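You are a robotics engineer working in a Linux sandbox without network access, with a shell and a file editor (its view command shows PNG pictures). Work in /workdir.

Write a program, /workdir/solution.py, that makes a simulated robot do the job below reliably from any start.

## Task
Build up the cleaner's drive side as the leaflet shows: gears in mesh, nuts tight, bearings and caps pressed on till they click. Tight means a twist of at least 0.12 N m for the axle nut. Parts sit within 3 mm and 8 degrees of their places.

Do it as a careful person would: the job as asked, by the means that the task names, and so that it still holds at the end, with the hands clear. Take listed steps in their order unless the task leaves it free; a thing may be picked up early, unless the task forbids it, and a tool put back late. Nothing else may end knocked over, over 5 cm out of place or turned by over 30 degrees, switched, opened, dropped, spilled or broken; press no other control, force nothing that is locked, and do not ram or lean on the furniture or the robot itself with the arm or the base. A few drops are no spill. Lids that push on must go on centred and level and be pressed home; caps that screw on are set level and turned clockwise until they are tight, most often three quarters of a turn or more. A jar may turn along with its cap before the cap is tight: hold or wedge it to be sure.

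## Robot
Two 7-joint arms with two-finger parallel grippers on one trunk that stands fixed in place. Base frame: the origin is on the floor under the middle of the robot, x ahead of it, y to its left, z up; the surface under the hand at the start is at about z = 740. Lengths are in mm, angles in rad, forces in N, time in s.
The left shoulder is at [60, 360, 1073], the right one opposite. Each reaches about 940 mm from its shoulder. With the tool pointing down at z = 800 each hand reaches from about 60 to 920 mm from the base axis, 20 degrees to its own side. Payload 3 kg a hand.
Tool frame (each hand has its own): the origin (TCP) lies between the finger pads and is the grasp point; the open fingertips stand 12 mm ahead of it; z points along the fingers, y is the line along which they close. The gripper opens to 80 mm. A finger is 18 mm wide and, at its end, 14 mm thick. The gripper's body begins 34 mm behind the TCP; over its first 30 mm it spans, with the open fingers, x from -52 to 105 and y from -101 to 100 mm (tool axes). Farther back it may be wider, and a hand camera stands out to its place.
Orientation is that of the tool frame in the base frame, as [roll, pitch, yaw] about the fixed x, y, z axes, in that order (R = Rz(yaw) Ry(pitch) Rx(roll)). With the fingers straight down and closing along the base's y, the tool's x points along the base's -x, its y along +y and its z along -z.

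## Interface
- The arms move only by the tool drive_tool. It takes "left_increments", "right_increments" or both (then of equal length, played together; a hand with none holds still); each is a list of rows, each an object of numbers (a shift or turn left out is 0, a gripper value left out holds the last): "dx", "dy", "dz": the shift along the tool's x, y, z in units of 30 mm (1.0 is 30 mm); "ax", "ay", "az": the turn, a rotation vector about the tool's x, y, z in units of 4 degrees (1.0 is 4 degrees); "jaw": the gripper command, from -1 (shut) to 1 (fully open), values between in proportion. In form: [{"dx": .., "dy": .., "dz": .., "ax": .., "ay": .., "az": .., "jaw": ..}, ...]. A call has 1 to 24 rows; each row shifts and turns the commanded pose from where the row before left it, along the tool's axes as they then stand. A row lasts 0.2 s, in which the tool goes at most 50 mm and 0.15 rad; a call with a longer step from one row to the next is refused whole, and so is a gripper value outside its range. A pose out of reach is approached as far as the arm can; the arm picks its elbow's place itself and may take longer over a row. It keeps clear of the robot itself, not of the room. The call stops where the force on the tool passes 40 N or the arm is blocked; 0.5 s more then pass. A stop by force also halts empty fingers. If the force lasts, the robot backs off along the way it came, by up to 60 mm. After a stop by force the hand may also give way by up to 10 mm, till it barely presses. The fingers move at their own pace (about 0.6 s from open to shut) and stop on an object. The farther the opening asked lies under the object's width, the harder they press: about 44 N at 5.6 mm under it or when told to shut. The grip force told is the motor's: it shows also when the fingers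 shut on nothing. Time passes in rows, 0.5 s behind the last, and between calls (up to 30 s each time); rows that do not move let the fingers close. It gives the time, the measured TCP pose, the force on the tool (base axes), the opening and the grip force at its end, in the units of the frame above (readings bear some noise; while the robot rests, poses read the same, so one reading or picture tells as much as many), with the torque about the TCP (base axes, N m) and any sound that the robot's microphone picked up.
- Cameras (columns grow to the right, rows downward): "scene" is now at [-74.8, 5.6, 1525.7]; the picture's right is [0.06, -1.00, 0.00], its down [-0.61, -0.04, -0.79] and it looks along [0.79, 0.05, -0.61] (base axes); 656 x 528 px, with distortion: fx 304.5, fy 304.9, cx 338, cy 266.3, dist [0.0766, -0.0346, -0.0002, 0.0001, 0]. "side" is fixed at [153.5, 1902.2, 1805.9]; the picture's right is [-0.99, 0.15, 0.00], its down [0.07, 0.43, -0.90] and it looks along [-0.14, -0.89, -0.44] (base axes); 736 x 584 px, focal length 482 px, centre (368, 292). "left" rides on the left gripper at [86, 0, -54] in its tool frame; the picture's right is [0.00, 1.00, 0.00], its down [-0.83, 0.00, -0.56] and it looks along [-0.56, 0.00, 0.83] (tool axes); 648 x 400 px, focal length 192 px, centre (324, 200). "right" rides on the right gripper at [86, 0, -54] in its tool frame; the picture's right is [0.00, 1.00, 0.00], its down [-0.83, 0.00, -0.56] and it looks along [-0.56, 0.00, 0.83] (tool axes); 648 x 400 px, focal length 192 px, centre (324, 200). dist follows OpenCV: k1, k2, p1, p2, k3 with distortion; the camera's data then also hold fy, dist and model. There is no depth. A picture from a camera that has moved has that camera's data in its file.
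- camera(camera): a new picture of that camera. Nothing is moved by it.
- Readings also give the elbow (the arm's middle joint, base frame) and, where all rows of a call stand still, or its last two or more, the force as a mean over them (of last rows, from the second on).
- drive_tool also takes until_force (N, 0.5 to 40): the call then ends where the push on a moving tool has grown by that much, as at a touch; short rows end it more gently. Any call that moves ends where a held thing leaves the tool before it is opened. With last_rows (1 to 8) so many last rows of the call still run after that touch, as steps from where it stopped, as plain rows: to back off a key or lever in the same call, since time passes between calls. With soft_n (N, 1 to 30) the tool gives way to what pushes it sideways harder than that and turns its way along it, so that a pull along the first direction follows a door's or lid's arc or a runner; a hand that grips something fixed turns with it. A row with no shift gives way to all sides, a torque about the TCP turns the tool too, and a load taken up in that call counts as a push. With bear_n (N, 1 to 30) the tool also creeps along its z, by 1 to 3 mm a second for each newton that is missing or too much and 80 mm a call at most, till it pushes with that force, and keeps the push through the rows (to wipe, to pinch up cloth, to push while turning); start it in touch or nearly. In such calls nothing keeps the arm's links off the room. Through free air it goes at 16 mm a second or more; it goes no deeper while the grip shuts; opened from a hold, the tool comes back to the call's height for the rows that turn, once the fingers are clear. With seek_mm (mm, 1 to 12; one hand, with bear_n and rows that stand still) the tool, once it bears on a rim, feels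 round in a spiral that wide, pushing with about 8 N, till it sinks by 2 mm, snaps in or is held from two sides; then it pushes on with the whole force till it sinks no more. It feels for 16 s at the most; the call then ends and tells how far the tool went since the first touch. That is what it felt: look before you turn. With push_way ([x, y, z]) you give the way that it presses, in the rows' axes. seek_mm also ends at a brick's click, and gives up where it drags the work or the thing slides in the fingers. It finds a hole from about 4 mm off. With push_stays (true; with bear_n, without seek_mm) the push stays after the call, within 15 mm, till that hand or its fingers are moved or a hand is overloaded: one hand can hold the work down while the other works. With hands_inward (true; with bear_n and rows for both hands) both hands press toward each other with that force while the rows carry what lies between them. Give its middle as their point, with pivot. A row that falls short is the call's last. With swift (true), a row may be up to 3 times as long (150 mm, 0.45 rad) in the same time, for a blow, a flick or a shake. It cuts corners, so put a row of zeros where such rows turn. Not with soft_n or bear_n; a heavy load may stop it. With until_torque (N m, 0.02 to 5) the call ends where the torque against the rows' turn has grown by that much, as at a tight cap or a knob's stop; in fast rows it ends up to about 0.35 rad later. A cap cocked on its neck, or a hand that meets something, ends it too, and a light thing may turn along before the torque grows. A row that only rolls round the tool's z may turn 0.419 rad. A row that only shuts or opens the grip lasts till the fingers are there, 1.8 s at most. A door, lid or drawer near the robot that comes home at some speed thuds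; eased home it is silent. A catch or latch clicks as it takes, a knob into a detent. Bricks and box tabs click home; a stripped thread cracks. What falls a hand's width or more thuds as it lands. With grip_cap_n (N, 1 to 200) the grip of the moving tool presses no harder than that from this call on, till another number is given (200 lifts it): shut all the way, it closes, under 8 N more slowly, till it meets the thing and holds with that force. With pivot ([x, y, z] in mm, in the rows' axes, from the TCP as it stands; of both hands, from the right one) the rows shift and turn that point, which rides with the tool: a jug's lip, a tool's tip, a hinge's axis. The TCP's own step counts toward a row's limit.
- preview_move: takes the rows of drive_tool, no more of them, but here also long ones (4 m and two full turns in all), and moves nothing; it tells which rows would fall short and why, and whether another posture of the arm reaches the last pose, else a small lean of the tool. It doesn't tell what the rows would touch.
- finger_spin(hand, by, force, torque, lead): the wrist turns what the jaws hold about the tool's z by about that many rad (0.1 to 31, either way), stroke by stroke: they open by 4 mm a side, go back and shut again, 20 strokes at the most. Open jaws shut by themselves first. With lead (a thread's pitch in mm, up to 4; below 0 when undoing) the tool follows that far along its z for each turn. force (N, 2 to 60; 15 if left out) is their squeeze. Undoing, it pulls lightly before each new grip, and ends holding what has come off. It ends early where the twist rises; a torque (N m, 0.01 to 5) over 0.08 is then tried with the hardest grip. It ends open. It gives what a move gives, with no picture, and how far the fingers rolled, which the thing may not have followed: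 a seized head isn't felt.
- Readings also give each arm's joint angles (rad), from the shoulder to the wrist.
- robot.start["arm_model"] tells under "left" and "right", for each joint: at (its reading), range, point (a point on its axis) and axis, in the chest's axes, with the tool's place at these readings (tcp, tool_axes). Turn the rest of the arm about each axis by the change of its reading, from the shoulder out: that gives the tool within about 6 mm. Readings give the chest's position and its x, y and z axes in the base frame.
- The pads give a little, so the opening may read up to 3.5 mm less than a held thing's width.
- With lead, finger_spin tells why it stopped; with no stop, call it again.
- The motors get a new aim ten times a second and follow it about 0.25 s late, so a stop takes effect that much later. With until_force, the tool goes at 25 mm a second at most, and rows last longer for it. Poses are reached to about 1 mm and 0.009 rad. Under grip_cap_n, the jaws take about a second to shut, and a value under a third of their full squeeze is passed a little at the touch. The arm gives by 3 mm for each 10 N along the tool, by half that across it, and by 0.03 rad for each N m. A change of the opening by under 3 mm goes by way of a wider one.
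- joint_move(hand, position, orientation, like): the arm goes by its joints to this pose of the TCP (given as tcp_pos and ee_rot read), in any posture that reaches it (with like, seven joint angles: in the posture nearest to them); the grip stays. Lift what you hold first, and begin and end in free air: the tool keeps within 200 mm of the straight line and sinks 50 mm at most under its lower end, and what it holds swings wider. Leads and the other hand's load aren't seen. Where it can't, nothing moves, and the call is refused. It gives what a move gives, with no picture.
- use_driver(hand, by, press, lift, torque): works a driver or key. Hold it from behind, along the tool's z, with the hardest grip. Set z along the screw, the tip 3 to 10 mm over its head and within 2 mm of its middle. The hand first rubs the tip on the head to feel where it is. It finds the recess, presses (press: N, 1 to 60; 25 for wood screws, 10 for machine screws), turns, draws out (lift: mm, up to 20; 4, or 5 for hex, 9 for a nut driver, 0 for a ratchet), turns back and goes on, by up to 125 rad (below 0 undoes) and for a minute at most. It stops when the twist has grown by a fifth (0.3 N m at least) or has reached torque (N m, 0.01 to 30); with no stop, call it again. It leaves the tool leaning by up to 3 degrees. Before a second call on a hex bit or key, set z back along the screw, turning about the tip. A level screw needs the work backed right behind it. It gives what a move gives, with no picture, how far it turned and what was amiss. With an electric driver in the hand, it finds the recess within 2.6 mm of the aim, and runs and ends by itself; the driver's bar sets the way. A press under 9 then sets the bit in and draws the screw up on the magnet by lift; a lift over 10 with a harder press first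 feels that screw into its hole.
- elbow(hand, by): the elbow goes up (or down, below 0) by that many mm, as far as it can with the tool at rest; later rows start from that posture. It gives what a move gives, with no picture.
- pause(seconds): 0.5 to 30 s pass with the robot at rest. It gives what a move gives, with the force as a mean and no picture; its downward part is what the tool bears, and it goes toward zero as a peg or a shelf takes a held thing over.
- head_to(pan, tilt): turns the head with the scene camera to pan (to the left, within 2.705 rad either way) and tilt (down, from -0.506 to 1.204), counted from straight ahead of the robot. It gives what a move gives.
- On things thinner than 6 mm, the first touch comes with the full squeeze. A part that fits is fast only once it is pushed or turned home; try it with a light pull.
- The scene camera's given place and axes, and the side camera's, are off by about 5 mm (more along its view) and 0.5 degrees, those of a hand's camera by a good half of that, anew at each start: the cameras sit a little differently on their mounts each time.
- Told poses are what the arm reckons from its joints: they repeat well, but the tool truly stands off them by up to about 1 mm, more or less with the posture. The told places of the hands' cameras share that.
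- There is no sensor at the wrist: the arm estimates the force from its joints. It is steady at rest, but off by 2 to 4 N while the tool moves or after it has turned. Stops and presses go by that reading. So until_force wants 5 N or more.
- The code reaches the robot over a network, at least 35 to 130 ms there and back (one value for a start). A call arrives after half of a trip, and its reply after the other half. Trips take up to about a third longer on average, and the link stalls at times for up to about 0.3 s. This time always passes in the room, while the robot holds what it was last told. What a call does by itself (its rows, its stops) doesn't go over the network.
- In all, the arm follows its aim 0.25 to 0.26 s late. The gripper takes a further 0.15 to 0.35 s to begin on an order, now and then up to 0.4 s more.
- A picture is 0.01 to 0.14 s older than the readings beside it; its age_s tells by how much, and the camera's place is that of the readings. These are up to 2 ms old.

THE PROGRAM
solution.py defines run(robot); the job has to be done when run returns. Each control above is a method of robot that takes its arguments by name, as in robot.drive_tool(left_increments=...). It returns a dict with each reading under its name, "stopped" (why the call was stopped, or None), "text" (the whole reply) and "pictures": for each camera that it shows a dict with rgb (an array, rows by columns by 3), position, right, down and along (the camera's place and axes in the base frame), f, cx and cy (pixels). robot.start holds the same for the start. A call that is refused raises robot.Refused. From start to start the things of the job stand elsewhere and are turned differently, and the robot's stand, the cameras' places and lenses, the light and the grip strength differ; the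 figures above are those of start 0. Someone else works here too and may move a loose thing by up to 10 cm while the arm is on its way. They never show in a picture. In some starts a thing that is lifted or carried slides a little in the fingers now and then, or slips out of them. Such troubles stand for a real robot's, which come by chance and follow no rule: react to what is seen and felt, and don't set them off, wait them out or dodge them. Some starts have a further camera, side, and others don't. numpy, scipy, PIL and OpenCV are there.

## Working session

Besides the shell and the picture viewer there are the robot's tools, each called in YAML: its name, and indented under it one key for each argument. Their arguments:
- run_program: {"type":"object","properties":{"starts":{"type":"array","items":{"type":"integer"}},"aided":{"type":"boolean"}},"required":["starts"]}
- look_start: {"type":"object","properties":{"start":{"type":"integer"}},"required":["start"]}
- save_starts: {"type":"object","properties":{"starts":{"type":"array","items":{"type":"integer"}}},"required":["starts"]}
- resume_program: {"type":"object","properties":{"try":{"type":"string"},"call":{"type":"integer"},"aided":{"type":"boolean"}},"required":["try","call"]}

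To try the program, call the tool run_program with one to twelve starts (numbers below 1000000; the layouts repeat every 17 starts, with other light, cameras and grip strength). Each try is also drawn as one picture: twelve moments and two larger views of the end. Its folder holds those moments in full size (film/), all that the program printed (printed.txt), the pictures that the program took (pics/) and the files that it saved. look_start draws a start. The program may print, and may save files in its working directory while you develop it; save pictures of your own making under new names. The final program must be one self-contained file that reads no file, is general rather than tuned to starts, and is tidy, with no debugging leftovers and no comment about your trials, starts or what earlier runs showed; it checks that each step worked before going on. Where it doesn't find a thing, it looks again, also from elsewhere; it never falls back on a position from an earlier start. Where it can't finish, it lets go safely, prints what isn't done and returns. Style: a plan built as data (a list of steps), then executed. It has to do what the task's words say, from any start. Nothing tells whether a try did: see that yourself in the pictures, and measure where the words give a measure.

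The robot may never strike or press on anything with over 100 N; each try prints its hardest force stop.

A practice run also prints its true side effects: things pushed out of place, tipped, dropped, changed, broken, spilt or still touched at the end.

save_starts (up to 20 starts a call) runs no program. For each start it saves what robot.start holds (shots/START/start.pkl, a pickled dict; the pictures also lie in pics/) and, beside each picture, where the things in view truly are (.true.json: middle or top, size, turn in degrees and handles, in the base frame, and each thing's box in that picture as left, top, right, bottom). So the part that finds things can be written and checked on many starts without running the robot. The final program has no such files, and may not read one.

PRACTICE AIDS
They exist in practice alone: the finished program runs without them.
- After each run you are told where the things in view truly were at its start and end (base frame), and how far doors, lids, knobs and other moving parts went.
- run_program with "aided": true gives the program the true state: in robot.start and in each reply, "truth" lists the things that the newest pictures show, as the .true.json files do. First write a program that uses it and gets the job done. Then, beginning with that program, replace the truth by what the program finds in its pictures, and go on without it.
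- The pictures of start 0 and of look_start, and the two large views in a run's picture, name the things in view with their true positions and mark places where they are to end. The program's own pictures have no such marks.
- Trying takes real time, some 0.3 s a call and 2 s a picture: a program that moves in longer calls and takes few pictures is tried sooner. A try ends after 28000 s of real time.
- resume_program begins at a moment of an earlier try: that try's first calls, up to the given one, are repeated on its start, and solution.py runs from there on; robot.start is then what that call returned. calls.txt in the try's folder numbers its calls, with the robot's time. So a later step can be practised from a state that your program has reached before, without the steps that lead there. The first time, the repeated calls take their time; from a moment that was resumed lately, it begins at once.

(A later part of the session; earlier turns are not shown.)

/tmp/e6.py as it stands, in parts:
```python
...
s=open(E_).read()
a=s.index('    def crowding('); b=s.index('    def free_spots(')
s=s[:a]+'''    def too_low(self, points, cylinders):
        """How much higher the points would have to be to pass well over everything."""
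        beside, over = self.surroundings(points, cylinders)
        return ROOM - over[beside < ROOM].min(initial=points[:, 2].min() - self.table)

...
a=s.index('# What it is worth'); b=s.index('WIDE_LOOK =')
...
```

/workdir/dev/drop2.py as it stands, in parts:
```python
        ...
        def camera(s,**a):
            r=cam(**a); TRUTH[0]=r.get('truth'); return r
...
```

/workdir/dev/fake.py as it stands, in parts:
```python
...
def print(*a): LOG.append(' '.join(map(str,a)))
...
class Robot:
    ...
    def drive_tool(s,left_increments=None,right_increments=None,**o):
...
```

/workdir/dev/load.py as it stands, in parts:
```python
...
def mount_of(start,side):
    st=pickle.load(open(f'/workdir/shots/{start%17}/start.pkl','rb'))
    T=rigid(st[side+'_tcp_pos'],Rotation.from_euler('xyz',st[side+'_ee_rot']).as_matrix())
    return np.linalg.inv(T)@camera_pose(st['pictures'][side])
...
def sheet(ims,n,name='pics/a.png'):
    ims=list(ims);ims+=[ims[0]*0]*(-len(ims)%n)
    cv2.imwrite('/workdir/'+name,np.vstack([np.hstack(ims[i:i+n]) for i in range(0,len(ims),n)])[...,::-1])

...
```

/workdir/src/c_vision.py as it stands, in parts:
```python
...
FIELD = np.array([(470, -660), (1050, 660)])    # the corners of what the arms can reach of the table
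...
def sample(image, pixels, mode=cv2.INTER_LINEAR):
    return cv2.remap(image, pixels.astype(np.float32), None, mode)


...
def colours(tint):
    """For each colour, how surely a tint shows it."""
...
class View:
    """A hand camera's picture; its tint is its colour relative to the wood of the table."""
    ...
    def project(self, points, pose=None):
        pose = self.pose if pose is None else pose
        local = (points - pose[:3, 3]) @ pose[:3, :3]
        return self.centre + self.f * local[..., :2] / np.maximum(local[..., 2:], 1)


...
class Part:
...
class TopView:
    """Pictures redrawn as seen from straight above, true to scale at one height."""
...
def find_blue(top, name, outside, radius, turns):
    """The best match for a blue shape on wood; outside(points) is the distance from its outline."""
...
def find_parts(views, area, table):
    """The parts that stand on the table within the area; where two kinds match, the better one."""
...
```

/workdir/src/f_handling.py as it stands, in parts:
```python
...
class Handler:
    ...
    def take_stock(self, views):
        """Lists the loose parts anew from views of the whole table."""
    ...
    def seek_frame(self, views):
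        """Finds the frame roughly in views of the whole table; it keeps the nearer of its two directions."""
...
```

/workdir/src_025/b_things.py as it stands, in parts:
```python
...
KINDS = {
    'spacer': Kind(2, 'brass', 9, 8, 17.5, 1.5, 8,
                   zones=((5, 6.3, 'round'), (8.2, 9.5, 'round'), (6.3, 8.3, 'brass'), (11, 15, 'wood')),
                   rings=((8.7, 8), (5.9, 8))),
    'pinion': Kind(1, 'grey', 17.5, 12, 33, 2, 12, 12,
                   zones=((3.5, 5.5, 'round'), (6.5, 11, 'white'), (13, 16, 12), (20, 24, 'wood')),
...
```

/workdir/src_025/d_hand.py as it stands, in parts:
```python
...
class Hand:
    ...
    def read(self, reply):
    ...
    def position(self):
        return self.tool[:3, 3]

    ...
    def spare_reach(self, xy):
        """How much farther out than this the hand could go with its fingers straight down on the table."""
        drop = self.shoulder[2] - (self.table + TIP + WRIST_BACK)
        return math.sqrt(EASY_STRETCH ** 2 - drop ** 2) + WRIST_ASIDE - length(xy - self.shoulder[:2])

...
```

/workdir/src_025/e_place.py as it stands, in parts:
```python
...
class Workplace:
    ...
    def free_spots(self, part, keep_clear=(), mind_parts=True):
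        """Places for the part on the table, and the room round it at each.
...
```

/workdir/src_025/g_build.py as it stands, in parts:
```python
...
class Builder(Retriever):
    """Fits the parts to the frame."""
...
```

run_program:
  starts: [506,507,508,509,510,511]
  aided: false

```text
start 506: the program ran to its end; ended at 1284 s after 514 calls; force stops 0; side effects: none; picture: runs/028_start506/film.png
truly, at the start (base frame, mm): cleaner side frame middle [770.0, 15.0, 776.0], turned -90.0 degrees; white pinion middle [879.0, -81.0, 746.0], turned -67.0 degrees; large idler gear middle [609.0, -65.0, 746.0], turned -113.0 degrees; small idler gear middle [645.0, 212.0, 746.0], turned -131.0 degrees; axle spacer middle [581.0, 56.0, 744.0], turned -45.0 degrees; drive wheel middle [955.0, 360.0, 761.0], turned -97.0 degrees; bumper roller middle [604.0, 133.0, 749.0], turned 45.0 degrees; axle spacer middle [615.0, -169.0, 744.0], turned -102.0 degrees; drive wheel middle [793.0, -417.0, 761.0], turned -156.0 degrees; bumper roller middle [726.0, -240.0, 749.0], turned 109.0 degrees; gear cover middle [786.0, 375.0, 751.0], turned -121.0 degrees; sealed bearing middle [755.0, 273.0, 744.0], turned 113.0 degrees; axle nut middle [627.0, 27.0, 747.0], turned 103.0 degrees; sealed bearing middle [602.0, -233.0, 744.0], turned 43.0 degrees; axle nut middle [784.0, -264.0, 747.0], turned -111.0 degrees; push cap middle [670.0, -150.0, 746.0], turned -162.0 degrees
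truly, at the end (base frame, mm): cleaner side frame middle [717.0, 54.0, 776.0], turned -92.0 degrees; large idler gear middle [718.0, 89.0, 765.0], turned -67.0 degrees; small idler gear middle [716.0, 14.0, 765.0], turned -172.0 degrees; drive wheel middle [720.0, 145.0, 780.0], turned -104.0 degrees; bumper roller middle [723.0, 217.0, 763.0], turned -47.0 degrees; drive wheel middle [715.0, -37.0, 780.0], turned -119.0 degrees; bumper roller middle [712.0, -109.0, 763.0], turned -163.0 degrees; gear cover middle [718.0, 49.0, 787.0], turned -92.0 degrees; sealed bearing middle [720.0, 145.0, 800.0], turned 109.0 degrees; axle nut middle [720.0, 145.0, 812.0], turned -115.0 degrees; sealed bearing middle [715.0, -37.0, 800.0], turned 2.0 degrees; axle nut middle [714.0, -37.0, 812.0], turned 31.0 degrees; push cap middle [712.0, -109.0, 779.0], turned -125.0 degrees; push cap middle [723.0, 217.0, 779.0], turned 165.0 degrees; push cap middle [675.0, 50.0, 791.0], turned -1.0 degrees; push cap middle [759.0, 48.0, 792.0], turned -153.0 degrees
the wheel did not come between the fingers: trying again
The drive side is built up.

start 507: the program ran to its end; ended at 1280 s after 522 calls; force stops 0; side effects: none; picture: runs/028_start507/film.png
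truly, at the start (base frame, mm): cleaner side frame middle [764.0, -41.0, 776.0], turned -90.0 degrees; white pinion middle [863.0, -30.0, 746.0], turned 162.0 degrees; large idler gear middle [640.0, 25.0, 746.0], turned -112.0 degrees; small idler gear middle [610.0, 266.0, 746.0], turned 165.0 degrees; axle spacer middle [700.0, 315.0, 744.0], turned -59.0 degrees; drive wheel middle [794.0, 212.0, 761.0], turned 168.0 degrees; bumper roller middle [692.0, 216.0, 749.0], turned 98.0 degrees; axle spacer middle [716.0, -417.0, 744.0], turned 117.0 degrees; drive wheel middle [760.0, -312.0, 761.0], turned 95.0 degrees; bumper roller middle [633.0, -429.0, 749.0], turned -89.0 degrees; gear cover middle [606.0, -218.0, 751.0], turned 93.0 degrees; sealed bearing middle [893.0, 127.0, 744.0], turned -147.0 degrees; axle nut middle [629.0, 150.0, 747.0], turned -70.0 degrees; sealed bearing middle [886.0, -217.0, 744.0], turned 161.0 degrees; axle nut middle [883.0, -152.0, 747.0], turned -151.0 degrees; push cap middle [684.0, -284.0, 746.0], turned 105.0 degrees
truly, at the end (base frame, mm): cleaner side frame middle [718.0, -62.0, 776.0], turned -91.0 degrees; large idler gear middle [719.0, -27.0, 765.0], turned -116.0 degrees; small idler gear middle [717.0, -103.0, 765.0], turned -102.0 degrees; drive wheel middle [720.0, 28.0, 780.0], turned 159.0 degrees; bumper roller middle [722.0, 100.0, 763.0], turned 7.0 degrees; drive wheel middle [716.0, -153.0, 780.0], turned 87.0 degrees; bumper roller middle [714.0, -225.0, 763.0], turned 0.0 degrees; gear cover middle [718.0, -67.0, 787.0], turned 89.0 degrees; sealed bearing middle [720.0, 28.0, 800.0], turned -167.0 degrees; axle nut middle [720.0, 28.0, 812.0], turned 93.0 degrees; sealed bearing middle [716.0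, -153.0, 800.0], turned 159.0 degrees; axle nut middle [716.0, -153.0, 812.0], turned -10.0 degrees; push cap middle [714.0, -225.0, 779.0], turned 141.0 degrees; push cap middle [722.0, 100.0, 780.0], turned 166.0 degrees; push cap middle [760.0, -68.0, 791.0], turned 38.0 degrees; push cap middle [676.0, -66.0, 791.0], turned 139.0 degrees
truly, parts that move: white spares box right lid wing turns from 90 (shut) to 0 (open) degrees: 0 at the start, 0 to 0 on the way, 0 at the end; white spares box lid flap turns from 90 (shut) to 0 (open) degrees: 0 at the start, 0 to 0 on the way, 0 at the end
The drive side is built up.

start 508: the program ran to its end; ended at 797 s after 396 calls; force stops 0; side effects: none; picture: runs/028_start508/film.png
truly, at the start (base frame, mm): cleaner side frame middle [795.0, -82.0, 776.0], turned -90.0 degrees; white pinion middle [545.0, -65.0, 746.0], turned 33.0 degrees; large idler gear middle [635.0, -206.0, 746.0], turned -112.0 degrees; small idler gear middle [557.0, -172.0, 746.0], turned -172.0 degrees; axle spacer middle [680.0, 176.0, 744.0], turned -32.0 degrees; drive wheel middle [944.0, 253.0, 761.0], turned 66.0 degrees; bumper roller middle [783.0, 262.0, 749.0], turned 33.0 degrees; axle spacer middle [901.0, -121.0, 744.0], turned 132.0 degrees; drive wheel middle [872.0, -370.0, 761.0], turned -61.0 degrees; bumper roller middle [691.0, -348.0, 749.0], turned 100.0 degrees; gear cover middle [642.0, -68.0, 751.0], turned -103.0 degrees; sealed bearing middle [786.0, 420.0, 744.0], turned -37.0 degrees; axle nut middle [740.0, 187.0, 747.0], turned -4.0 degrees; sealed bearing middle [595.0, -479.0, 744.0], turned 66.0 degrees; axle nut middle [713.0, -469.0, 747.0], turned 41.0 degrees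; push cap middle [540.0, -405.0, 746.0], turned 71.0 degrees
truly, at the end (base frame, mm): cleaner side frame middle [747.0, -101.0, 776.0], turned -90.0 degrees; white pinion middle [571.0, -91.0, 746.0], turned 33.0 degrees; large idler gear middle [635.0, -206.0, 746.0], turned -112.0 degrees; small idler gear middle [557.0, -172.0, 746.0], turned -172.0 degrees; axle spacer middle [682.0, 176.0, 744.0], turned -38.0 degrees; drive wheel middle [591.0, 91.0, 761.0], turned 64.0 degrees; bumper roller middle [783.0, 262.0, 749.0], turned 33.0 degrees; drive wheel middle [819.0, -369.0, 761.0], turned -59.0 degrees; bumper roller middle [691.0, -348.0, 749.0], turned 100.0 degrees; gear cover middle [635.0, -68.0, 751.0], turned -106.0 degrees; sealed bearing middle [786.0, 420.0, 744.0], turned -37.0 degrees; axle nut middle [740.0, 187.0, 747.0], turned -4.0 degrees; sealed bearing middle [595.0, -479.0, 744.0], turned 66.0 degrees; axle nut middle [713.0, -469.0, 747.0], turned 41.0 degrees; push cap middle [540.0, -405.0, 746.0], turned 71.0 degrees; push cap middle [680.0, 316.0, 746.0], turned -101.0 degrees
the spacer is not where it was: trying again
the wheel slipped from the fingers: trying again
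the wheel slipped from the fingers: trying again
the spacer is not where it was: trying again
the spacer is not where it was: trying again
the spacer did not come between the fingers: trying again
the spacer did not come between the fingers: trying again
the spacer did not come between the fingers: trying again
the spacer did not come between the fingers: trying again
the spacer did not come between the fingers: trying again
the spacer did not come between the fingers: trying again
the spacer did not come between the fingers: trying again
the spacer did not come between the fingers: trying again
Not done: spacer at (90.9, 0); spacer at (-90.9, 0); pinion at (5, 0); small gear at (40.45, 0); large gear at (-35.45, 0); wheel at (90.9, 0); wheel at (-90.9, 0); bearing at (90.9, 0); bearing at (-90.9, 0); nut at (90.9, 0); nut at (-90.9, 0); roller at (163, 0); roller at (-163, 0); cover at (5, 0); cap at (163, 0); cap at (-163, 0); cap at (5, 42); cap at (5, -42)

start 509: the program ran to its end; ended at 1236 s after 499 calls; force stops 0; side effects: none; picture: runs/028_start509/film.png
truly, at the start (base frame, mm): cleaner side frame middle [770.0, 65.0, 776.0], turned -90.0 degrees; white pinion middle [599.0, 149.0, 746.0], turned -1.0 degrees; large idler gear middle [639.0, -255.0, 746.0], turned 83.0 degrees; small idler gear middle [606.0, 350.0, 746.0], turned 68.0 degrees; axle spacer middle [710.0, 297.0, 744.0], turned -134.0 degrees; drive wheel middle [824.0, 356.0, 761.0], turned -90.0 degrees; bumper roller middle [725.0, 348.0, 749.0], turned 65.0 degrees; axle spacer middle [632.0, -51.0, 744.0], turned -25.0 degrees; drive wheel middle [791.0, -210.0, 761.0], turned -145.0 degrees; bumper roller middle [572.0, -140.0, 749.0], turned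 -126.0 degrees; gear cover middle [902.0, 155.0, 751.0], turned 157.0 degrees; sealed bearing middle [885.0, 465.0, 744.0], turned -162.0 degrees; axle nut middle [706.0, 434.0, 747.0], turned 118.0 degrees; sealed bearing middle [865.0, -78.0, 744.0], turned 63.0 degrees; axle nut middle [627.0, -347.0, 747.0], turned 81.0 degrees; push cap middle [830.0, -308.0, 746.0], turned -60.0 degrees
truly, at the end (base frame, mm): cleaner side frame middle [724.0, 89.0, 776.0], turned -93.0 degrees; large idler gear middle [725.0, 124.0, 765.0], turned -13.0 degrees; small idler gear middle [722.0, 49.0, 765.0], turned -56.0 degrees; drive wheel middle [728.0, 180.0, 780.0], turned -90.0 degrees; bumper roller middle [732.0, 252.0, 763.0], turned -29.0 degrees; drive wheel middle [719.0, -1.0, 780.0], turned -140.0 degrees; bumper roller middle [716.0, -74.0, 763.0], turned -38.0 degrees; gear cover middle [724.0, 84.0, 787.0], turned 87.0 degrees; sealed bearing middle [728.0, 180.0, 800.0], turned 173.0 degrees; axle nut middle [728.0, 180.0, 812.0], turned -103.0 degrees; sealed bearing middle [719.0, -1.0, 800.0], turned 1.0 degrees; axle nut middle [719.0, -1.0, 812.0], turned -170.0 degrees; push cap middle [682.0, 87.0, 792.0], turned -169.0 degrees; push cap middle [732.0, 252.0, 779.0], turned 93.0 degrees; push cap middle [715.0, -74.0, 779.0], turned -48.0 degrees; push cap middle [766.0, 82.0, 792.0], turned 131.0 degrees
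truly, parts that move: white spares box lid flap turns from 90 (shut) to 0 (open) degrees: 0 at the start, 0 to 0 on the way, 0 at the end
the wheel is not where it was: trying again
The drive side is built up.

start 510: the program ran to its end; ended at 1246 s after 510 calls; force stops 0; side effects: none; picture: runs/028_start510/film.png
truly, at the start (base frame, mm): cleaner side frame middle [783.0, -103.0, 776.0], turned -86.0 degrees; white pinion middle [656.0, 209.0, 746.0], turned 34.0 degrees; large idler gear middle [906.0, -167.0, 746.0], turned 166.0 degrees; small idler gear middle [606.0, 78.0, 746.0], turned 138.0 degrees; axle spacer middle [755.0, 249.0, 744.0], turned 56.0 degrees; drive wheel middle [840.0, 237.0, 761.0], turned 171.0 degrees; bumper roller middle [590.0, 327.0, 749.0], turned -174.0 degrees; axle spacer middle [553.0, -456.0, 744.0], turned 157.0 degrees; drive wheel middle [696.0, -366.0, 761.0], turned 174.0 degrees; bumper roller middle [633.0, -246.0, 749.0], turned -82.0 degrees; gear cover middle [615.0, -130.0, 751.0], turned -100.0 degrees; sealed bearing middle [847.0, 125.0, 744.0], turned 174.0 degrees; axle nut middle [673.0, 49.0, 747.0], turned 160.0 degrees; sealed bearing middle [568.0, -322.0, 744.0], turned -123.0 degrees; axle nut middle [561.0, -223.0, 747.0], turned -12.0 degrees; push cap middle [775.0, -375.0, 746.0], turned 86.0 degrees
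truly, at the end (base frame, mm): cleaner side frame middle [739.0, -116.0, 776.0], turned -87.0 degrees; large idler gear middle [737.0, -81.0, 765.0], turned -150.0 degrees; small idler gear middle [741.0, -157.0, 765.0], turned 103.0 degrees; drive wheel middle [734.0, -26.0, 780.0], turned 139.0 degrees; bumper roller middle [731.0, 47.0, 763.0], turned 99.0 degrees; drive wheel middle [743.0, -207.0, 780.0], turned -175.0 degrees; bumper roller middle [746.0, -280.0, 763.0], turned 11.0 degrees; gear cover middle [739.0, -121.0, 787.0], turned -87.0 degrees; sealed bearing middle [734.0, -26.0, 800.0], turned 177.0 degrees; axle nut middle [734.0, -26.0, 812.0], turned 31.0 degrees; sealed bearing middle [743.0, -207.0, 800.0], turned -117.0 degrees; axle nut middle [743.0, -207.0, 812.0], turned 132.0 degrees; push cap middle [781.0, -119.0, 791.0], turned -87.0 degrees; push cap middle [697.0, -123.0, 792.0], turned 100.0 degrees; push cap middle [746.0, -279.0, 779.0], turned 175.0 degrees; push cap middle [731.0, 46.0, 779.0], turned 122.0 degrees
The drive side is built up.

start 511: the program ran to its end; ended at 1240 s after 497 calls; force stops 0; side effects: none; picture: runs/028_start511/film.png
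truly, at the start (base frame, mm): cleaner side frame middle [770.0, -35.0, 776.0], turned -90.0 degrees; white pinion middle [544.0, 99.0, 746.0], turned -141.0 degrees; large idler gear middle [895.0, -90.0, 746.0], turned -98.0 degrees; small idler gear middle [659.0, 142.0, 746.0], turned -67.0 degrees; axle spacer middle [669.0, -5.0, 744.0], turned 2.0 degrees; drive wheel middle [943.0, 253.0, 761.0], turned -23.0 degrees; bumper roller middle [888.0, 108.0, 749.0], turned 74.0 degrees; axle spacer middle [626.0, -353.0, 744.0], turned -36.0 degrees; drive wheel middle [782.0, -341.0, 761.0], turned 171.0 degrees; bumper roller middle [775.0, -435.0, 749.0], turned -96.0 degrees; gear cover middle [603.0, -83.0, 751.0], turned -82.0 degrees; sealed bearing middle [736.0, 221.0, 744.0], turned 130.0 degrees; axle nut middle [669.0, 46.0, 747.0], turned -166.0 degrees; sealed bearing middle [663.0, -156.0, 744.0], turned -77.0 degrees; axle nut middle [676.0, -286.0, 747.0], turned -46.0 degrees; push cap middle [598.0, -307.0, 746.0], turned -100.0 degrees
truly, at the end (base frame, mm): cleaner side frame middle [740.0, -124.0, 776.0], turned -90.0 degrees; white pinion middle [740.0, -129.0, 765.0], turned -149.0 degrees; large idler gear middle [740.0, -89.0, 765.0], turned -102.0 degrees; small idler gear middle [741.0, -164.0, 765.0], turned -97.0 degrees; drive wheel middle [740.0, -33.0, 780.0], turned -55.0 degrees; bumper roller middle [739.0, 39.0, 763.0], turned -75.0 degrees; drive wheel middle [741.0, -215.0, 780.0], turned 176.0 degrees; bumper roller middle [741.0, -287.0, 763.0], turned 34.0 degrees; gear cover middle [740.0, -129.0, 787.0], turned -90.0 degrees; sealed bearing middle [740.0, -33.0, 800.0], turned -159.0 degrees; axle nut middle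 [740.0, -33.0, 812.0], turned -35.0 degrees; sealed bearing middle [741.0, -215.0, 800.0], turned -76.0 degrees; axle nut middle [741.0, -215.0, 812.0], turned 96.0 degrees; push cap middle [698.0, -129.0, 792.0], turned -99.0 degrees; push cap middle [783.0, -128.0, 792.0], turned -31.0 degrees; push cap middle [742.0, -287.0, 780.0], turned 34.0 degrees
The drive side is built up.
```

View /workdir/runs/028_start508/film.png

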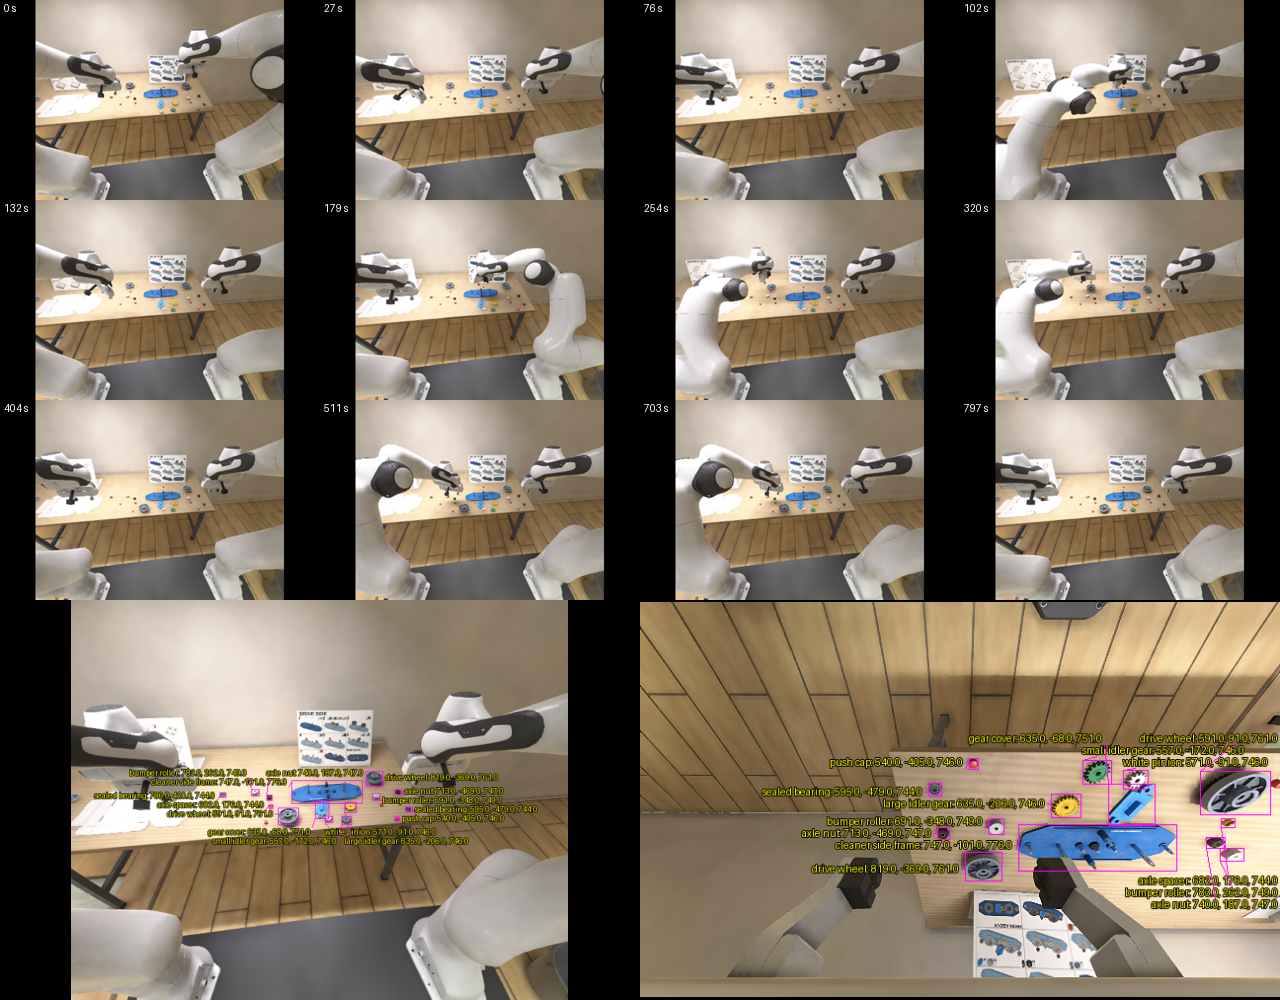

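```bash
cd /workdir; ls runs/028_start508/pics | wc -l; ls runs/028_start508/pics | sed -n 1,12p; python3 - <<'E'
import glob,json,numpy as np
calls={l.split()[0]:l.split() for l in open('/workdir/runs/028_start508/calls.txt')}
for f in sorted(glob.glob('/workdir/runs/028_start508/pics/*.json')):
    d=json.load(open(f))
    if 'true' in f: continue
    p=np.array(d['position']);a=np.array(d['along']); h=p+a*(744-p[2])/a[2]
    print(f.split('/')[-1][:-5],p.round().astype(int).tolist(),h[:2].round().astype(int).tolist(),end=' | ')
E
```

```text
246
000_left.json
000_left.png
000_right.json
000_right.png
000_scene.json
000_scene.png
000_side.json
000_side.png
007_left.json
007_left.png
009_left.json
009_left.png
000_left [467, 312, 1046] [673, 312] | 000_right [496, -268, 1133] [761, -267] | 000_scene [-81, -9, 1514] [676, -89] | 000_side [-758, -2439, 1685] [-705, 252] | 007_left [616, 405, 1016] [568, 401] | 009_left [847, 402, 1015] [798, 401] | 012_left [824, 102, 1015] [777, 118] | 014_left [611, 96, 1014] [567, 117] | 021_right [618, -404, 1013] [570, -401] | 023_right [848, -402, 1012] [800, -400] | 026_right [826, -102, 1013] [779, -116] | 028_right [613, -96, 1014] [569, -117] | 050_left [827, 39, 931] [709, 89] | 053_left [770, -7, 962] [676, -122] | 055_left [695, 66, 962] [830, 4] | 058_left [719, -44, 932] [798, 57] | 064_left [818, -92, 934] [738, -44] | 074_right [828, -204, 929] [705, -229] | 076_right [812, -124, 959] [741, 4] | 079_right [740, -193, 960] [883, -157] | 081_right [783, -86, 929] [841, -197] | 087_right [826, -70, 920] [715, -112] | 092_right [797, -90, 949] [700, 11] | 102_right [748, -110, 960] [646, -4] | 104_right [918, -114, 914] [853, -138] | 108_right [903, -364, 922] [784, -386] | 123_left [955, 254, 946] [888, 255] | 133_left [922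, 231, 967] [772, 254] | 136_left [849, 329, 968] [826, 179] | 138_left [750, 256, 968] [902, 233] | 140_left [824, 158, 968] [846, 308] | 142_left [825, 164, 928] [843, 287] | 145_left [753, 261, 929] [877, 244] | 147_left [850, 335, 928] [832, 211] | 149_left [924, 236, 928] [800, 255] | 151_left [937, 230, 937] [845, 247] | 160_left [921, 234, 967] [770, 256] | 162_left [849, 331, 968] [827, 180] | 165_left [751, 258, 968] [902, 237] | 167_left [824, 161, 967] [847, 312] | 169_left [828, 164, 937] [845, 295] | 171_left [754, 261, 938] [884, 243] | 173_left [851, 335, 938] [833, 205] | 176_left [925, 238, 938] [795, 256] | 186_left [667, 51, 928] [555, 108] | 188_left [630, 167, 927] [573, 56] | 190_left [513, 129, 927] [625, 73] | 192_left [551, 13, 927] [607, 126] | 196_left [881, 249, 904] [779, 213] | 207_left [708, 172, 900] [604, 191] | 211_left [637, 360, 1023] [586, 360] | 213_left [867, 360, 1022] [818, 360] | 215_left [842, 60, 1022] [796, 77] | 217_left [630, 54, 1022] [586, 77] | 223_right [638, -360, 1020] [590, -361] | 225_right [868, -360, 1020] [819, -361] | 227_right [846, -61, 1021] [798, -77] | 229_right [632, -52, 1021] [589, -77] | 232_right [918, -116, 915] [853, -139] | 238_left [646, 179, 899] [752, 179] | 246_left [654, 93, 931] [691, 215] | 248_left [596, 201, 931] [718, 165] | 250_left [703, 259, 931] [668, 137] | 252_left [761, 150, 931] [639, 187] | 256_left [765, 152, 853] [694, 174] | 258_left [708, 258, 854] [687, 187] | 261_left [599, 201, 854] [672, 180] | 263_left [658, 93, 854] [680, 166] | 267_left [665, 150, 900] [716, 243] | 274_left [655, 94, 930] [691, 216] | 277_left [597, 201, 931] [720, 166] | 279_left [704, 260, 931] [669, 138] | 281_left [762, 152, 931] [640, 188] | 285_left [767, 150, 854] [695, 172] | 287_left [709, 258,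 854] [687, 186] | 289_left [601, 199, 854] [673, 178] | 291_left [659, 93, 854] [680, 164] | 296_left [663, 151, 900] [715, 242] | 303_left [655, 95, 930] [692, 217] | 305_left [598, 201, 931] [719, 166] | 307_left [704, 260, 930] [669, 138] | 309_left [762, 152, 931] [641, 189] | 314_left [766, 151, 854] [695, 172] | 316_left [709, 258, 854] [687, 186] | 318_left [601, 200, 854] [673, 179] | 320_left [659, 93, 854] [681, 165] | 324_left [664, 151, 898] [718, 242] | 332_left [655, 94, 931] [692, 215] | 334_left [597, 201, 931] [719, 165] | 336_left [704, 259, 930] [668, 138] | 338_left [762, 152, 931] [641, 187] | 342_left [767, 151, 861] [691, 173] | 344_left [709, 257, 860] [686, 181] | 346_left [602, 199, 860] [678, 177] | 349_left [660, 92, 860] [682, 169] | 353_left [666, 150, 900] [719, 242] | 360_left [657, 94, 931] [694, 214] | 362_left [599, 200, 931] [721, 164] | 364_left [706, 258, 931] [671, 138] | 366_left [765, 152, 931] [643, 187] | 371_left [769, 153, 854] [697, 175] | 373_left [710, 260, 854] [689, 188] | 375_left [603, 201, 855] [675, 180] | 377_left [661, 94, 854] [683, 166] | 381_left [667, 149, 899] [717, 241] | 388_left [657, 93, 932] [693, 215] | 391_left [599, 200, 930] [721, 164] | 393_left [706, 258, 930] [670, 137] | 395_left [764, 151, 931] [643, 187] | 399_left [769, 153, 854] [697, 174] | 401_left [710, 258, 854] [689, 187] | 403_left [603, 201, 854] [676, 180] | 405_left [661, 94, 854] [682, 166] | 409_left [666, 149, 900] [718, 241] | 417_left [657, 93, 931] [693, 215] | 419_left [599, 200, 931] [721, 164] | 421_left [706, 258, 931] [671, 137] | 423_left [764, 152, 931] [641, 187] | 427_left [769, 150, 854] [698, 171] | 429_left [710, 256, 854] [689, 185] | 431_left [603, 199, 854] [675, 177] | 433_left [661, 91, 854] [683, 163] | 438_left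 [666, 150, 899] [719, 242] | 
```

```bash
cd /workdir; python3 - <<'E'
from PIL import Image,ImageDraw
d='/workdir/runs/028_start508/pics/'
names=['026_right','104_right','232_right','238_left','256_left','267_left']
S=Image.new('RGB',(648*2,400*3))
for i,n in enumerate(names):
    im=Image.open(d+n+'.png').convert('RGB'); ImageDraw.Draw(im).text((5,5),n,fill=(255,0,0)); S.paste(im,(648*(i%2),400*(i//2)))
S.save('/tmp/s.png')
E
sed -n 1,40p dev/load.py; python3 -c "
import json;print(json.load(open('/workdir/runs/028_start508/pics/104_right.json')))"
```

```text
import glob,pickle,time,sys,os
_src=''.join(open(f).read() for f in sorted(glob.glob('/workdir/src/*.py')))
exec(compile(_src,'solution','exec'))
np.set_printoptions(suppress=True,linewidth=200,precision=2)
NAMES={'white pinion':'pinion','large idler gear':'large gear','small idler gear':'small gear','axle spacer':'spacer','drive wheel':'wheel','bumper roller':'roller','gear cover':'cover','sealed bearing':'bearing','axle nut':'nut','push cap':'cap','cleaner side frame':'frame'}
def mount_of(start,side):
    st=pickle.load(open(f'/workdir/shots/{start%17}/start.pkl','rb'))
    T=rigid(st[side+'_tcp_pos'],Rotation.from_euler('xyz',st[side+'_ee_rot']).as_matrix())
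    return np.linalg.inv(T)@camera_pose(st['pictures'][side])
def surveys():
    for f in sorted(glob.glob('/workdir/runs/01[01]*/survey.pkl')):
        s=int(f.split('start')[1].split('/')[0]);P,T=pickle.load(open(f,'rb'))
        yield s,P,T

def load_run(run):
    d=glob.glob(f'/workdir/runs/{run}*')[0]
    M=pickle.load(open(d+'/pics.pkl','rb'))
    F=[f for f in sorted(glob.glob(d+'/pics/*.png'),key=lambda f:int(os.path.basename(f).split('_')[0])) if not os.path.basename(f).startswith('000')]
    assert len(F)>=len(M),(len(F),len(M))
    for m,f in zip(M,F): m['file']=f
    return M
def view_of(m,corr=None):
    p=dict(m); p['rgb']=cv2.imread(m['file'])[...,::-1]
    return View(p,m['mount'],m['corr'] if corr is None else corr,m['w'],m['table'])
def overlay(v,edges,scale=3,centre=None,half=60,col=(255,0,0)):
    im=cv2.resize(v.rgb.astype(np.uint8),None,fx=scale,fy=scale,interpolation=cv2.INTER_CUBIC)
    for e in edges:
        for q in v.project(e.points): cv2.circle(im,tuple(np.round((q+.5)*scale-.5).astype(int).tolist()),1,col,-1)
    if centre is not None:
        c=(v.project(np.array(centre))*scale).astype(int);h=half*scale
        im=cv2.copyMakeBorder(im,h,h,h,h,0)[c[1]:c[1]+2*h,c[0]:c[0]+2*h]
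    return im
def sheet(ims,n,name='pics/a.png'):
    ims=list(ims);ims+=[ims[0]*0]*(-len(ims)%n)
    cv2.imwrite('/workdir/'+name,np.vstack([np.hstack(ims[i:i+n]) for i in range(0,len(ims),n)])[...,::-1])

def state_of(run,i):
    d=glob.glob(f'/workdir/runs/{run}*')[0]; s=int(d.split('start')[1].split('_')[0])
    S=pickle.load(open(d+'/states.pkl','rb'))[i]
    class R: start=pickle.load(open(f'/workdir/shots/{s%17}/start.pkl','rb'))
{'position': [917.7, -114.1, 914.5], 'right': [0.3412, -0.94, 0.0002], 'down': [-0.8711, -0.316, 0.3761], 'along': [-0.3534, -0.1285, -0.9266], 'f': 192.1, 'cx': 324.0, 'cy': 200.0, 'age_s': 0.036}
```

View /tmp/s.png

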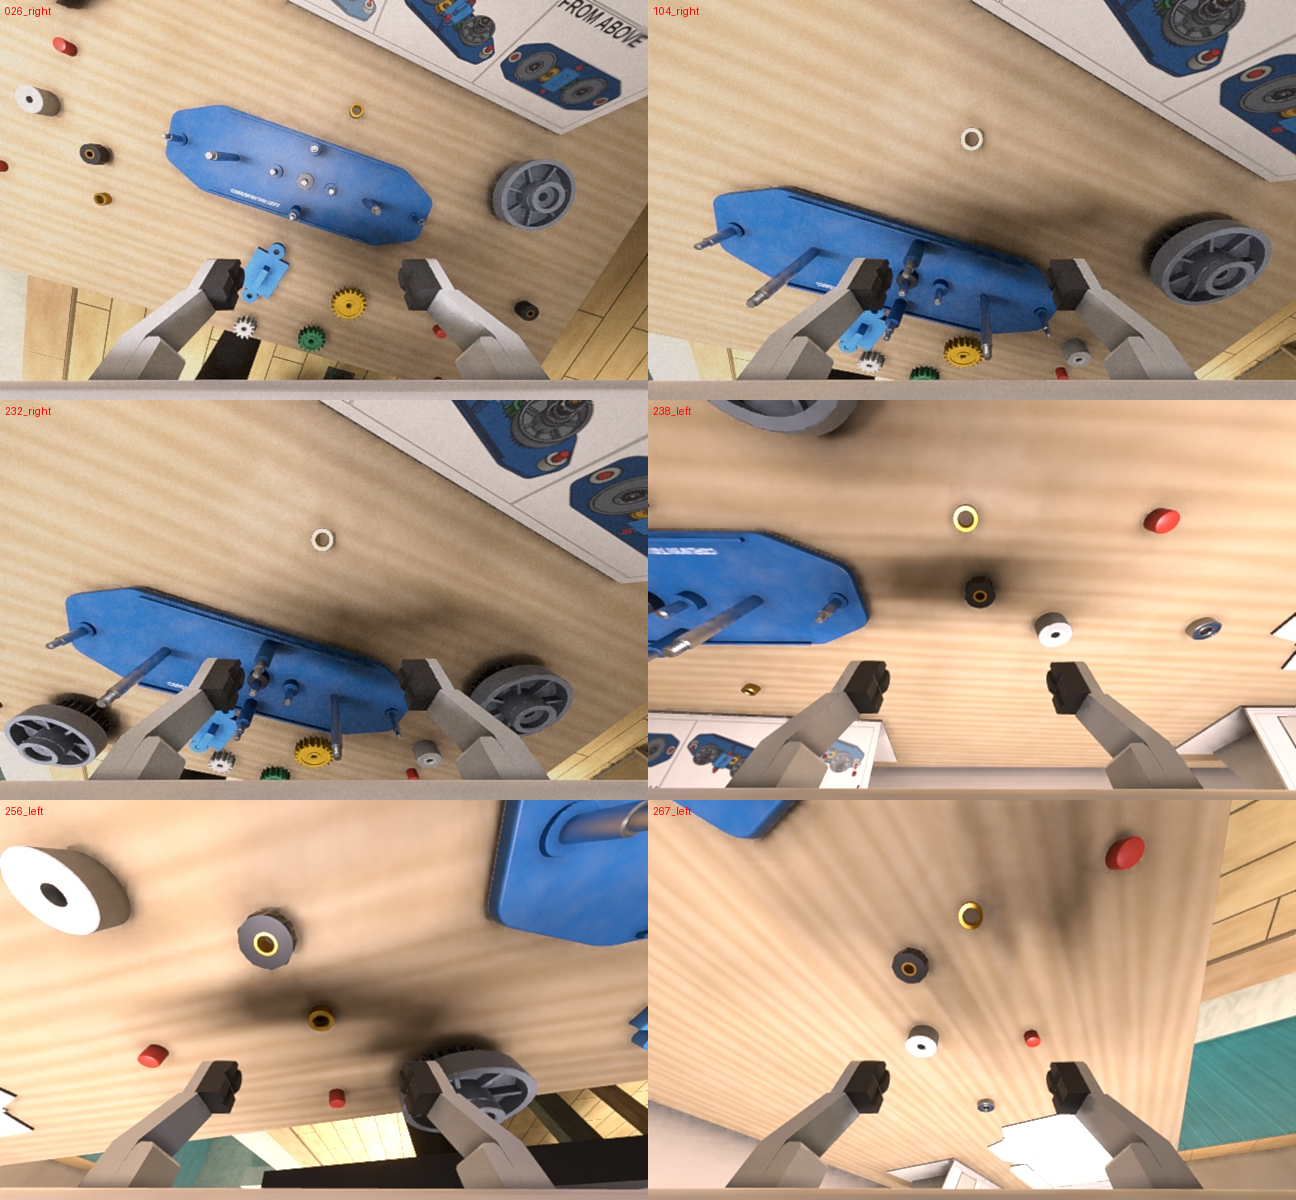

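```bash
cd /workdir; cat > dev/raw.py <<'E'
# raw.py: views from the pics/ of any run (also of final builds)
exec(open('/workdir/dev/load.py').read())
import json
def raw_files(run):
    d=glob.glob(f'/workdir/runs/{run}*')[0]
    return [f for f in sorted(glob.glob(d+'/pics/*.png'),key=lambda f:int(os.path.basename(f).split('_')[0])) if not os.path.basename(f).startswith('000')]
MOUNT={s:mount_of(0,s) for s in('left','right')}
def raw_view(f,corr=np.zeros(6),w=80,table=740):
    p=json.load(open(f[:-4]+'.json')); p['rgb']=cv2.imread(f)[...,::-1]
    return View(p,MOUNT['left' if 'left' in os.path.basename(f) else 'right'],corr,w,table)
E
cat > /tmp/a.py <<'E'
exec(open('/workdir/dev/raw.py').read())
F=raw_files('028_start508')
V=[raw_view(f) for f in F[:8]]
for p in find_parts(V,FIELD,740): print(p.name,p.xy,round(float(p.score),2),end='; ')
top=TopView(V,FIELD,748,2)
c=find_blue(top,'cover',outside_cover,54,24); print('\ncover',c.xy,c.score)
for v in V:
    px=v.project(np.array([[[642.,-88,748],[642,-50,748],[625,-68,748]]])); print(sample(v.clear,px),sample(v.tint,px).round(2).tolist(), sample(v.rgb,px).round().tolist()[0][0])
top=TopView(V,[(500,-250),(800,150)],748,1)
ims=[np.clip(np.dstack([top.colours['blue'],top.colours['wood'],top.colours['grey']])*255,0,255).astype(np.uint8)]
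sheet([cv2.resize(i,None,fx=1.5,fy=1.5) for i in ims],1)
E
python3 /tmp/a.py; sed -n 29,50p runs/028_start508/calls.txt | tr '\n' ';'
```

```text
pinion [547. -62.] 0.93; small gear [ 559. -170.] 0.91; large gear [ 639. -205.] 0.9; cap [ 544. -403.] 0.9; cap [ 638. -359.] 0.9; cap [683. 316.] 0.89; roller [ 696. -345.] 0.89; cap [859. 242.] 0.81; spacer [ 906. -119.] 0.8; nut [ 718. -468.] 0.78; wheel [ 876. -368.] 0.74; nut [740. 192.] 0.72; bearing [787. 424.] 0.67; bearing [ 600. -477.] 0.66; wheel [947. 252.] 0.61; roller [782. 262.] 0.53; spacer [685. 179.] 0.51; 
cover [ 796. -232.] 0.5319196
[[0. 0. 0.]] [[[0.0, 0.0, 0.0], [0.0, 0.0, 0.0], [0.0, 0.0, 0.0]]] [0.0, 0.0, 0.0]
[[1. 1. 1.]] [[[-0.9300000071525574, -0.7200000286102295, -0.6800000071525574], [-0.6200000047683716, -0.5299999713897705, -0.05999999865889549], [-0.7900000214576721, -0.6200000047683716, -0.46000000834465027]]] [37.0, 86.0, 149.0]
[[1. 1. 1.]] [[[-0.8100000023841858, -0.5799999833106995, -0.23999999463558197], [-0.800000011920929, -0.5799999833106995, -0.20000000298023224], [-0.9599999785423279, -0.699999988079071, -0.7400000095367432]]] [79.0, 153.0, 227.0]
[[1. 1. 1.]] [[[-0.6800000071525574, -0.49000000953674316, -0.27000001072883606], [-0.6000000238418579, -0.4399999976158142, -0.20999999344348907], [-0.6000000238418579, -0.550000011920929, -0.3100000023841858]]] [100.0, 187.0, 255.0]
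[[1. 1. 1.]] [[[-0.6000000238418579, -0.4699999988079071, -0.8100000023841858], [-0.8899999856948853, -0.7900000214576721, -0.8600000143051147], [-0.6800000071525574, -0.49000000953674316, -0.019999999552965164]]] [45.0, 71.0, 95.0]
[[1. 1. 1.]] [[[-0.6700000166893005, -0.5, -0.3499999940395355], [-0.9399999976158142, -0.6800000071525574, -0.7300000190734863], [-0.699999988079071, -0.5099999904632568, -0.09000000357627869]]] [71.0, 121.0, 165.0]
[[1. 0. 1.]] [[[-0.6000000238418579, -0.4300000071525574, -0.18000000715255737], [-0.6000000238418579, -0.44999998807907104, -0.18000000715255737], [-0.6700000166893005, -0.5199999809265137, -0.3499999940395355]]] [105.0, 171.0, 220.0]
[[1. 1. 1.]] [[[-0.30000001192092896, -0.23999999463558197, 0.23999999463558197], [-0.2800000011920929, -0.25, 0.23000000417232513], [-0.2800000011920929, -0.25999999046325684, 0.23000000417232513]]] [185.0, 214.0, 224.0]
29 72.1 s drive_tool;30 76.1 s drive_tool;31 80.2 s drive_tool;32 85.7 s drive_tool;33 86.8 s drive_tool;34 91.0 s drive_tool;35 96.5 s drive_tool;36 98.6 s drive_tool;37 98.7 s camera;38 102.3 s drive_tool;39 102.3 s camera;40 106.8 s drive_tool;41 106.8 s camera;42 110.5 s drive_tool;43 110.5 s camera;44 111.7 s drive_tool;45 113.3 s joint_move;46 118.8 s drive_tool;47 122.6 s drive_tool;48 122.7 s camera;49 125.2 s drive_tool;50 126.6 s joint_move;
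```

```bash
cd /workdir; cat > /tmp/a.py <<'E'
exec(open('/workdir/dev/raw.py').read())
def print(*a,**k):
    import builtins
    if not(isinstance(a[0],str) and a[0].startswith('  ')): builtins.print(*a,**k)
F=raw_files('028_start508')
V=[raw_view(f) for f in F[:8]]
class R: start=pickle.load(open('/workdir/shots/15/start.pkl','rb'))
b=Builder(R); views={b.hands[0]:V[:4],b.hands[1]:V[4:]}
b.seek_frame(views); b.take_stock(views)
for hand in b.hands:
    spots,room=b.place.free_spots(Part('cap',hand.position[:2]))
    print(hand.side,spots[np.argmax(np.minimum(room, 50) + 0.01 * np.minimum(hand.spare_reach(spots), 120)- 100 * (hand.spare_reach(spots) < 30))])
E
python3 /tmp/a.py; nproc; cat > dev/stock.py <<'E'
# stock.py: first-survey detection over all recorded starts
exec(open('/workdir/dev/raw.py').read())
import builtins, collections
from multiprocessing import Pool
def print(*a,**k):
    if not(a and isinstance(a[0],str) and a[0].startswith('  ')): builtins.print(*a,**k)
runs={}
for d in sorted(glob.glob('/workdir/runs/02[0-9]_start*')+glob.glob('/workdir/runs/019_start*')+glob.glob('/workdir/runs/03[0-9]_start*')):
    n=os.path.basename(d); s=int(n.split('start')[1])
    if len(raw_files(n))>=20 and s not in runs: runs[s]=n
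def one(s):
    cv2.setNumThreads(1)
    V=[raw_view(f) for f in raw_files(runs[s])[:8]]
    class R: start=pickle.load(open(f'/workdir/shots/{s%17}/start.pkl','rb'))
    b=Builder(R); views={b.hands[0]:V[:4],b.hands[1]:V[4:]}
    t=time.time(); b.seek_frame(views); b.take_stock(views)
    return s,[(p.name,p.xy,float(p.score)) for p in b.place.loose],time.time()-t
if __name__=='__main__':
    with Pool(4) as P: res=P.map(one,list(runs))
    pickle.dump(res,open('/tmp/stock.pkl','wb'))
    sc=collections.defaultdict(list)
    for s,L,t in res:
        c=collections.Counter(n for n,_,_ in L); bad={n:c[n]-k.count for n,k in KINDS.items() if c[n]!=k.count}
        if bad: print(s,bad,[(n,xy.tolist(),round(x,2)) for n,xy,x in L if n in bad])
        for n,k in KINDS.items(): sc[n]+=sorted([x for m,_,x in L if m==n])[-k.count:]
    print(len(res),'starts; time',round(max(r[2] for r in res),1))
    for n in sc: print(n,np.sort(sc[n])[:6].round(2),np.median(sc[n]).round(2))
E
time python3 dev/stock.py
```

```text
left [540.  20.]
right [540.  20.]
2
13 {'roller': -1} [('roller', [602.0, 130.0], 0.86)]
114 {'bearing': 1, 'nut': -1} [('bearing', [563.0, -413.0], 0.78), ('nut', [667.0, 289.0], 0.69), ('bearing', [833.0, 407.0], 0.58), ('bearing', [734.0, -389.0], 0.48)]
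302 {'roller': -1} [('roller', [602.0, 135.0], 0.86)]
508 {'cover': -1} []
59 starts; time 14.8
spacer [0.51 0.51 0.55 0.56 0.58 0.6 ] 0.8
pinion [0.5  0.58 0.87 0.89 0.9  0.92] 0.95
small gear [0.73 0.78 0.81 0.82 0.87 0.89] 0.94
large gear [0.82 0.84 0.87 0.87 0.87 0.89] 0.95
wheel [0.41 0.42 0.42 0.44 0.46 0.47] 0.69
bearing [0.52 0.54 0.56 0.57 0.58 0.58] 0.74
nut [0.45 0.46 0.49 0.5  0.5  0.51] 0.69
roller [0.45 0.51 0.51 0.51 0.53 0.54] 0.87
cover [0.82 0.82 0.85 0.85 0.85 0.86] 0.91
cap [0.76 0.77 0.78 0.78 0.78 0.78] 0.89
real	3m14.712s
user	6m21.749s
sys	0m3.955s
```

```bash
cd /workdir; python3 - <<'E'
import glob,os
F=[os.path.basename(f)[:-4] for f in sorted(glob.glob('/workdir/runs/028_start508/pics/*.png')) if not os.path.basename(f).startswith('000')]
C=[l.split() for l in open('/workdir/runs/028_start508/calls.txt')]
cams=[c for c in C if c[3]=='camera']
m=dict(zip(F,cams)); print(m['238_left'],m['246_left'])
a,b=int(m['238_left'][0]),int(m['246_left'][0])
print(C[a-2:b])
E
cat > solution.py <<'E'
def run(robot):
    keys = ('clock', 'left_tcp_pos', 'left_ee_rot', 'left_width', 'left_grasp_force', 'left_wrist_force')
    print([robot.start[k] for k in keys])
    robot.camera(camera='left')
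    r = robot.pause(seconds=1)
    print([r[k] for k in keys])
    r = robot.drive_tool(left_increments=[{'dz': -0.7}] * 2)
    print([r[k] for k in keys])
    robot.camera(camera='left')
E
```

```text
['201', '445.6', 's', 'camera'] ['208', '459.0', 's', 'camera']
[['200', '445.6', 's', 'drive_tool'], ['201', '445.6', 's', 'camera'], ['202', '448.9', 's', 'drive_tool'], ['203', '450.2', 's', 'drive_tool'], ['204', '451.4', 's', 'drive_tool'], ['205', '452.6', 's', 'drive_tool'], ['206', '454.5', 's', 'drive_tool'], ['207', '458.9', 's', 'drive_tool'], ['208', '459.0', 's', 'camera']]
```

resume_program:
  try: "028_start508"
  call: 204
  aided: false

```text
start 508: the program ran to its end; ended at 454 s after 4 calls; force stops 0; side effects: none; picture: runs/029_start508/film.png
truly, at the start (base frame, mm): cleaner side frame middle [795.0, -82.0, 776.0], turned -90.0 degrees; white pinion middle [545.0, -65.0, 746.0], turned 33.0 degrees; large idler gear middle [635.0, -206.0, 746.0], turned -112.0 degrees; small idler gear middle [557.0, -172.0, 746.0], turned -172.0 degrees; axle spacer middle [680.0, 176.0, 744.0], turned -32.0 degrees; drive wheel middle [944.0, 253.0, 761.0], turned 66.0 degrees; bumper roller middle [783.0, 262.0, 749.0], turned 33.0 degrees; axle spacer middle [901.0, -121.0, 744.0], turned 132.0 degrees; drive wheel middle [872.0, -370.0, 761.0], turned -61.0 degrees; bumper roller middle [691.0, -348.0, 749.0], turned 100.0 degrees; gear cover middle [642.0, -68.0, 751.0], turned -103.0 degrees; sealed bearing middle [786.0, 420.0, 744.0], turned -37.0 degrees; axle nut middle [740.0, 187.0, 747.0], turned -4.0 degrees; sealed bearing middle [595.0, -479.0, 744.0], turned 66.0 degrees; axle nut middle [713.0, -469.0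, 747.0], turned 41.0 degrees; push cap middle [540.0, -405.0, 746.0], turned 71.0 degrees
truly, at the end (base frame, mm): cleaner side frame middle [747.0, -101.0, 776.0], turned -90.0 degrees; white pinion middle [571.0, -91.0, 746.0], turned 33.0 degrees; large idler gear middle [635.0, -206.0, 746.0], turned -112.0 degrees; small idler gear middle [557.0, -172.0, 746.0], turned -172.0 degrees; axle spacer middle [680.0, 178.0, 744.0], turned -37.0 degrees; drive wheel middle [591.0, 91.0, 761.0], turned 64.0 degrees; bumper roller middle [783.0, 262.0, 749.0], turned 33.0 degrees; axle spacer middle [901.0, -121.0, 744.0], turned 132.0 degrees; drive wheel middle [819.0, -369.0, 761.0], turned -59.0 degrees; bumper roller middle [691.0, -348.0, 749.0], turned 100.0 degrees; gear cover middle [635.0, -68.0, 751.0], turned -106.0 degrees; sealed bearing middle [786.0, 420.0, 744.0], turned -37.0 degrees; axle nut middle [740.0, 187.0, 747.0], turned -4.0 degrees; sealed bearing middle [595.0, -479.0, 744.0], turned 66.0 degrees; axle nut middle [713.0, -469.0, 747.0], turned 41.0 degrees; push cap middle [540.0, -405.0, 746.0], turned 71.0 degrees
[451.4, [678.8, 174.7, 760.2], [3.142, 0.0, -3.141], 0.0, 18.4, [1.6, -0.4, -0.5]]
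[453.0, [678.8, 174.7, 760.2], [3.142, 0.0, -3.141], 0.0, 18.0, [1.6, -0.3, -0.1]]
[454.0, [678.5, 174.7, 802.3], [3.142, 0.002, -3.141], 0.0, 18.1, [2.0, 0.3, -2.8]]
```

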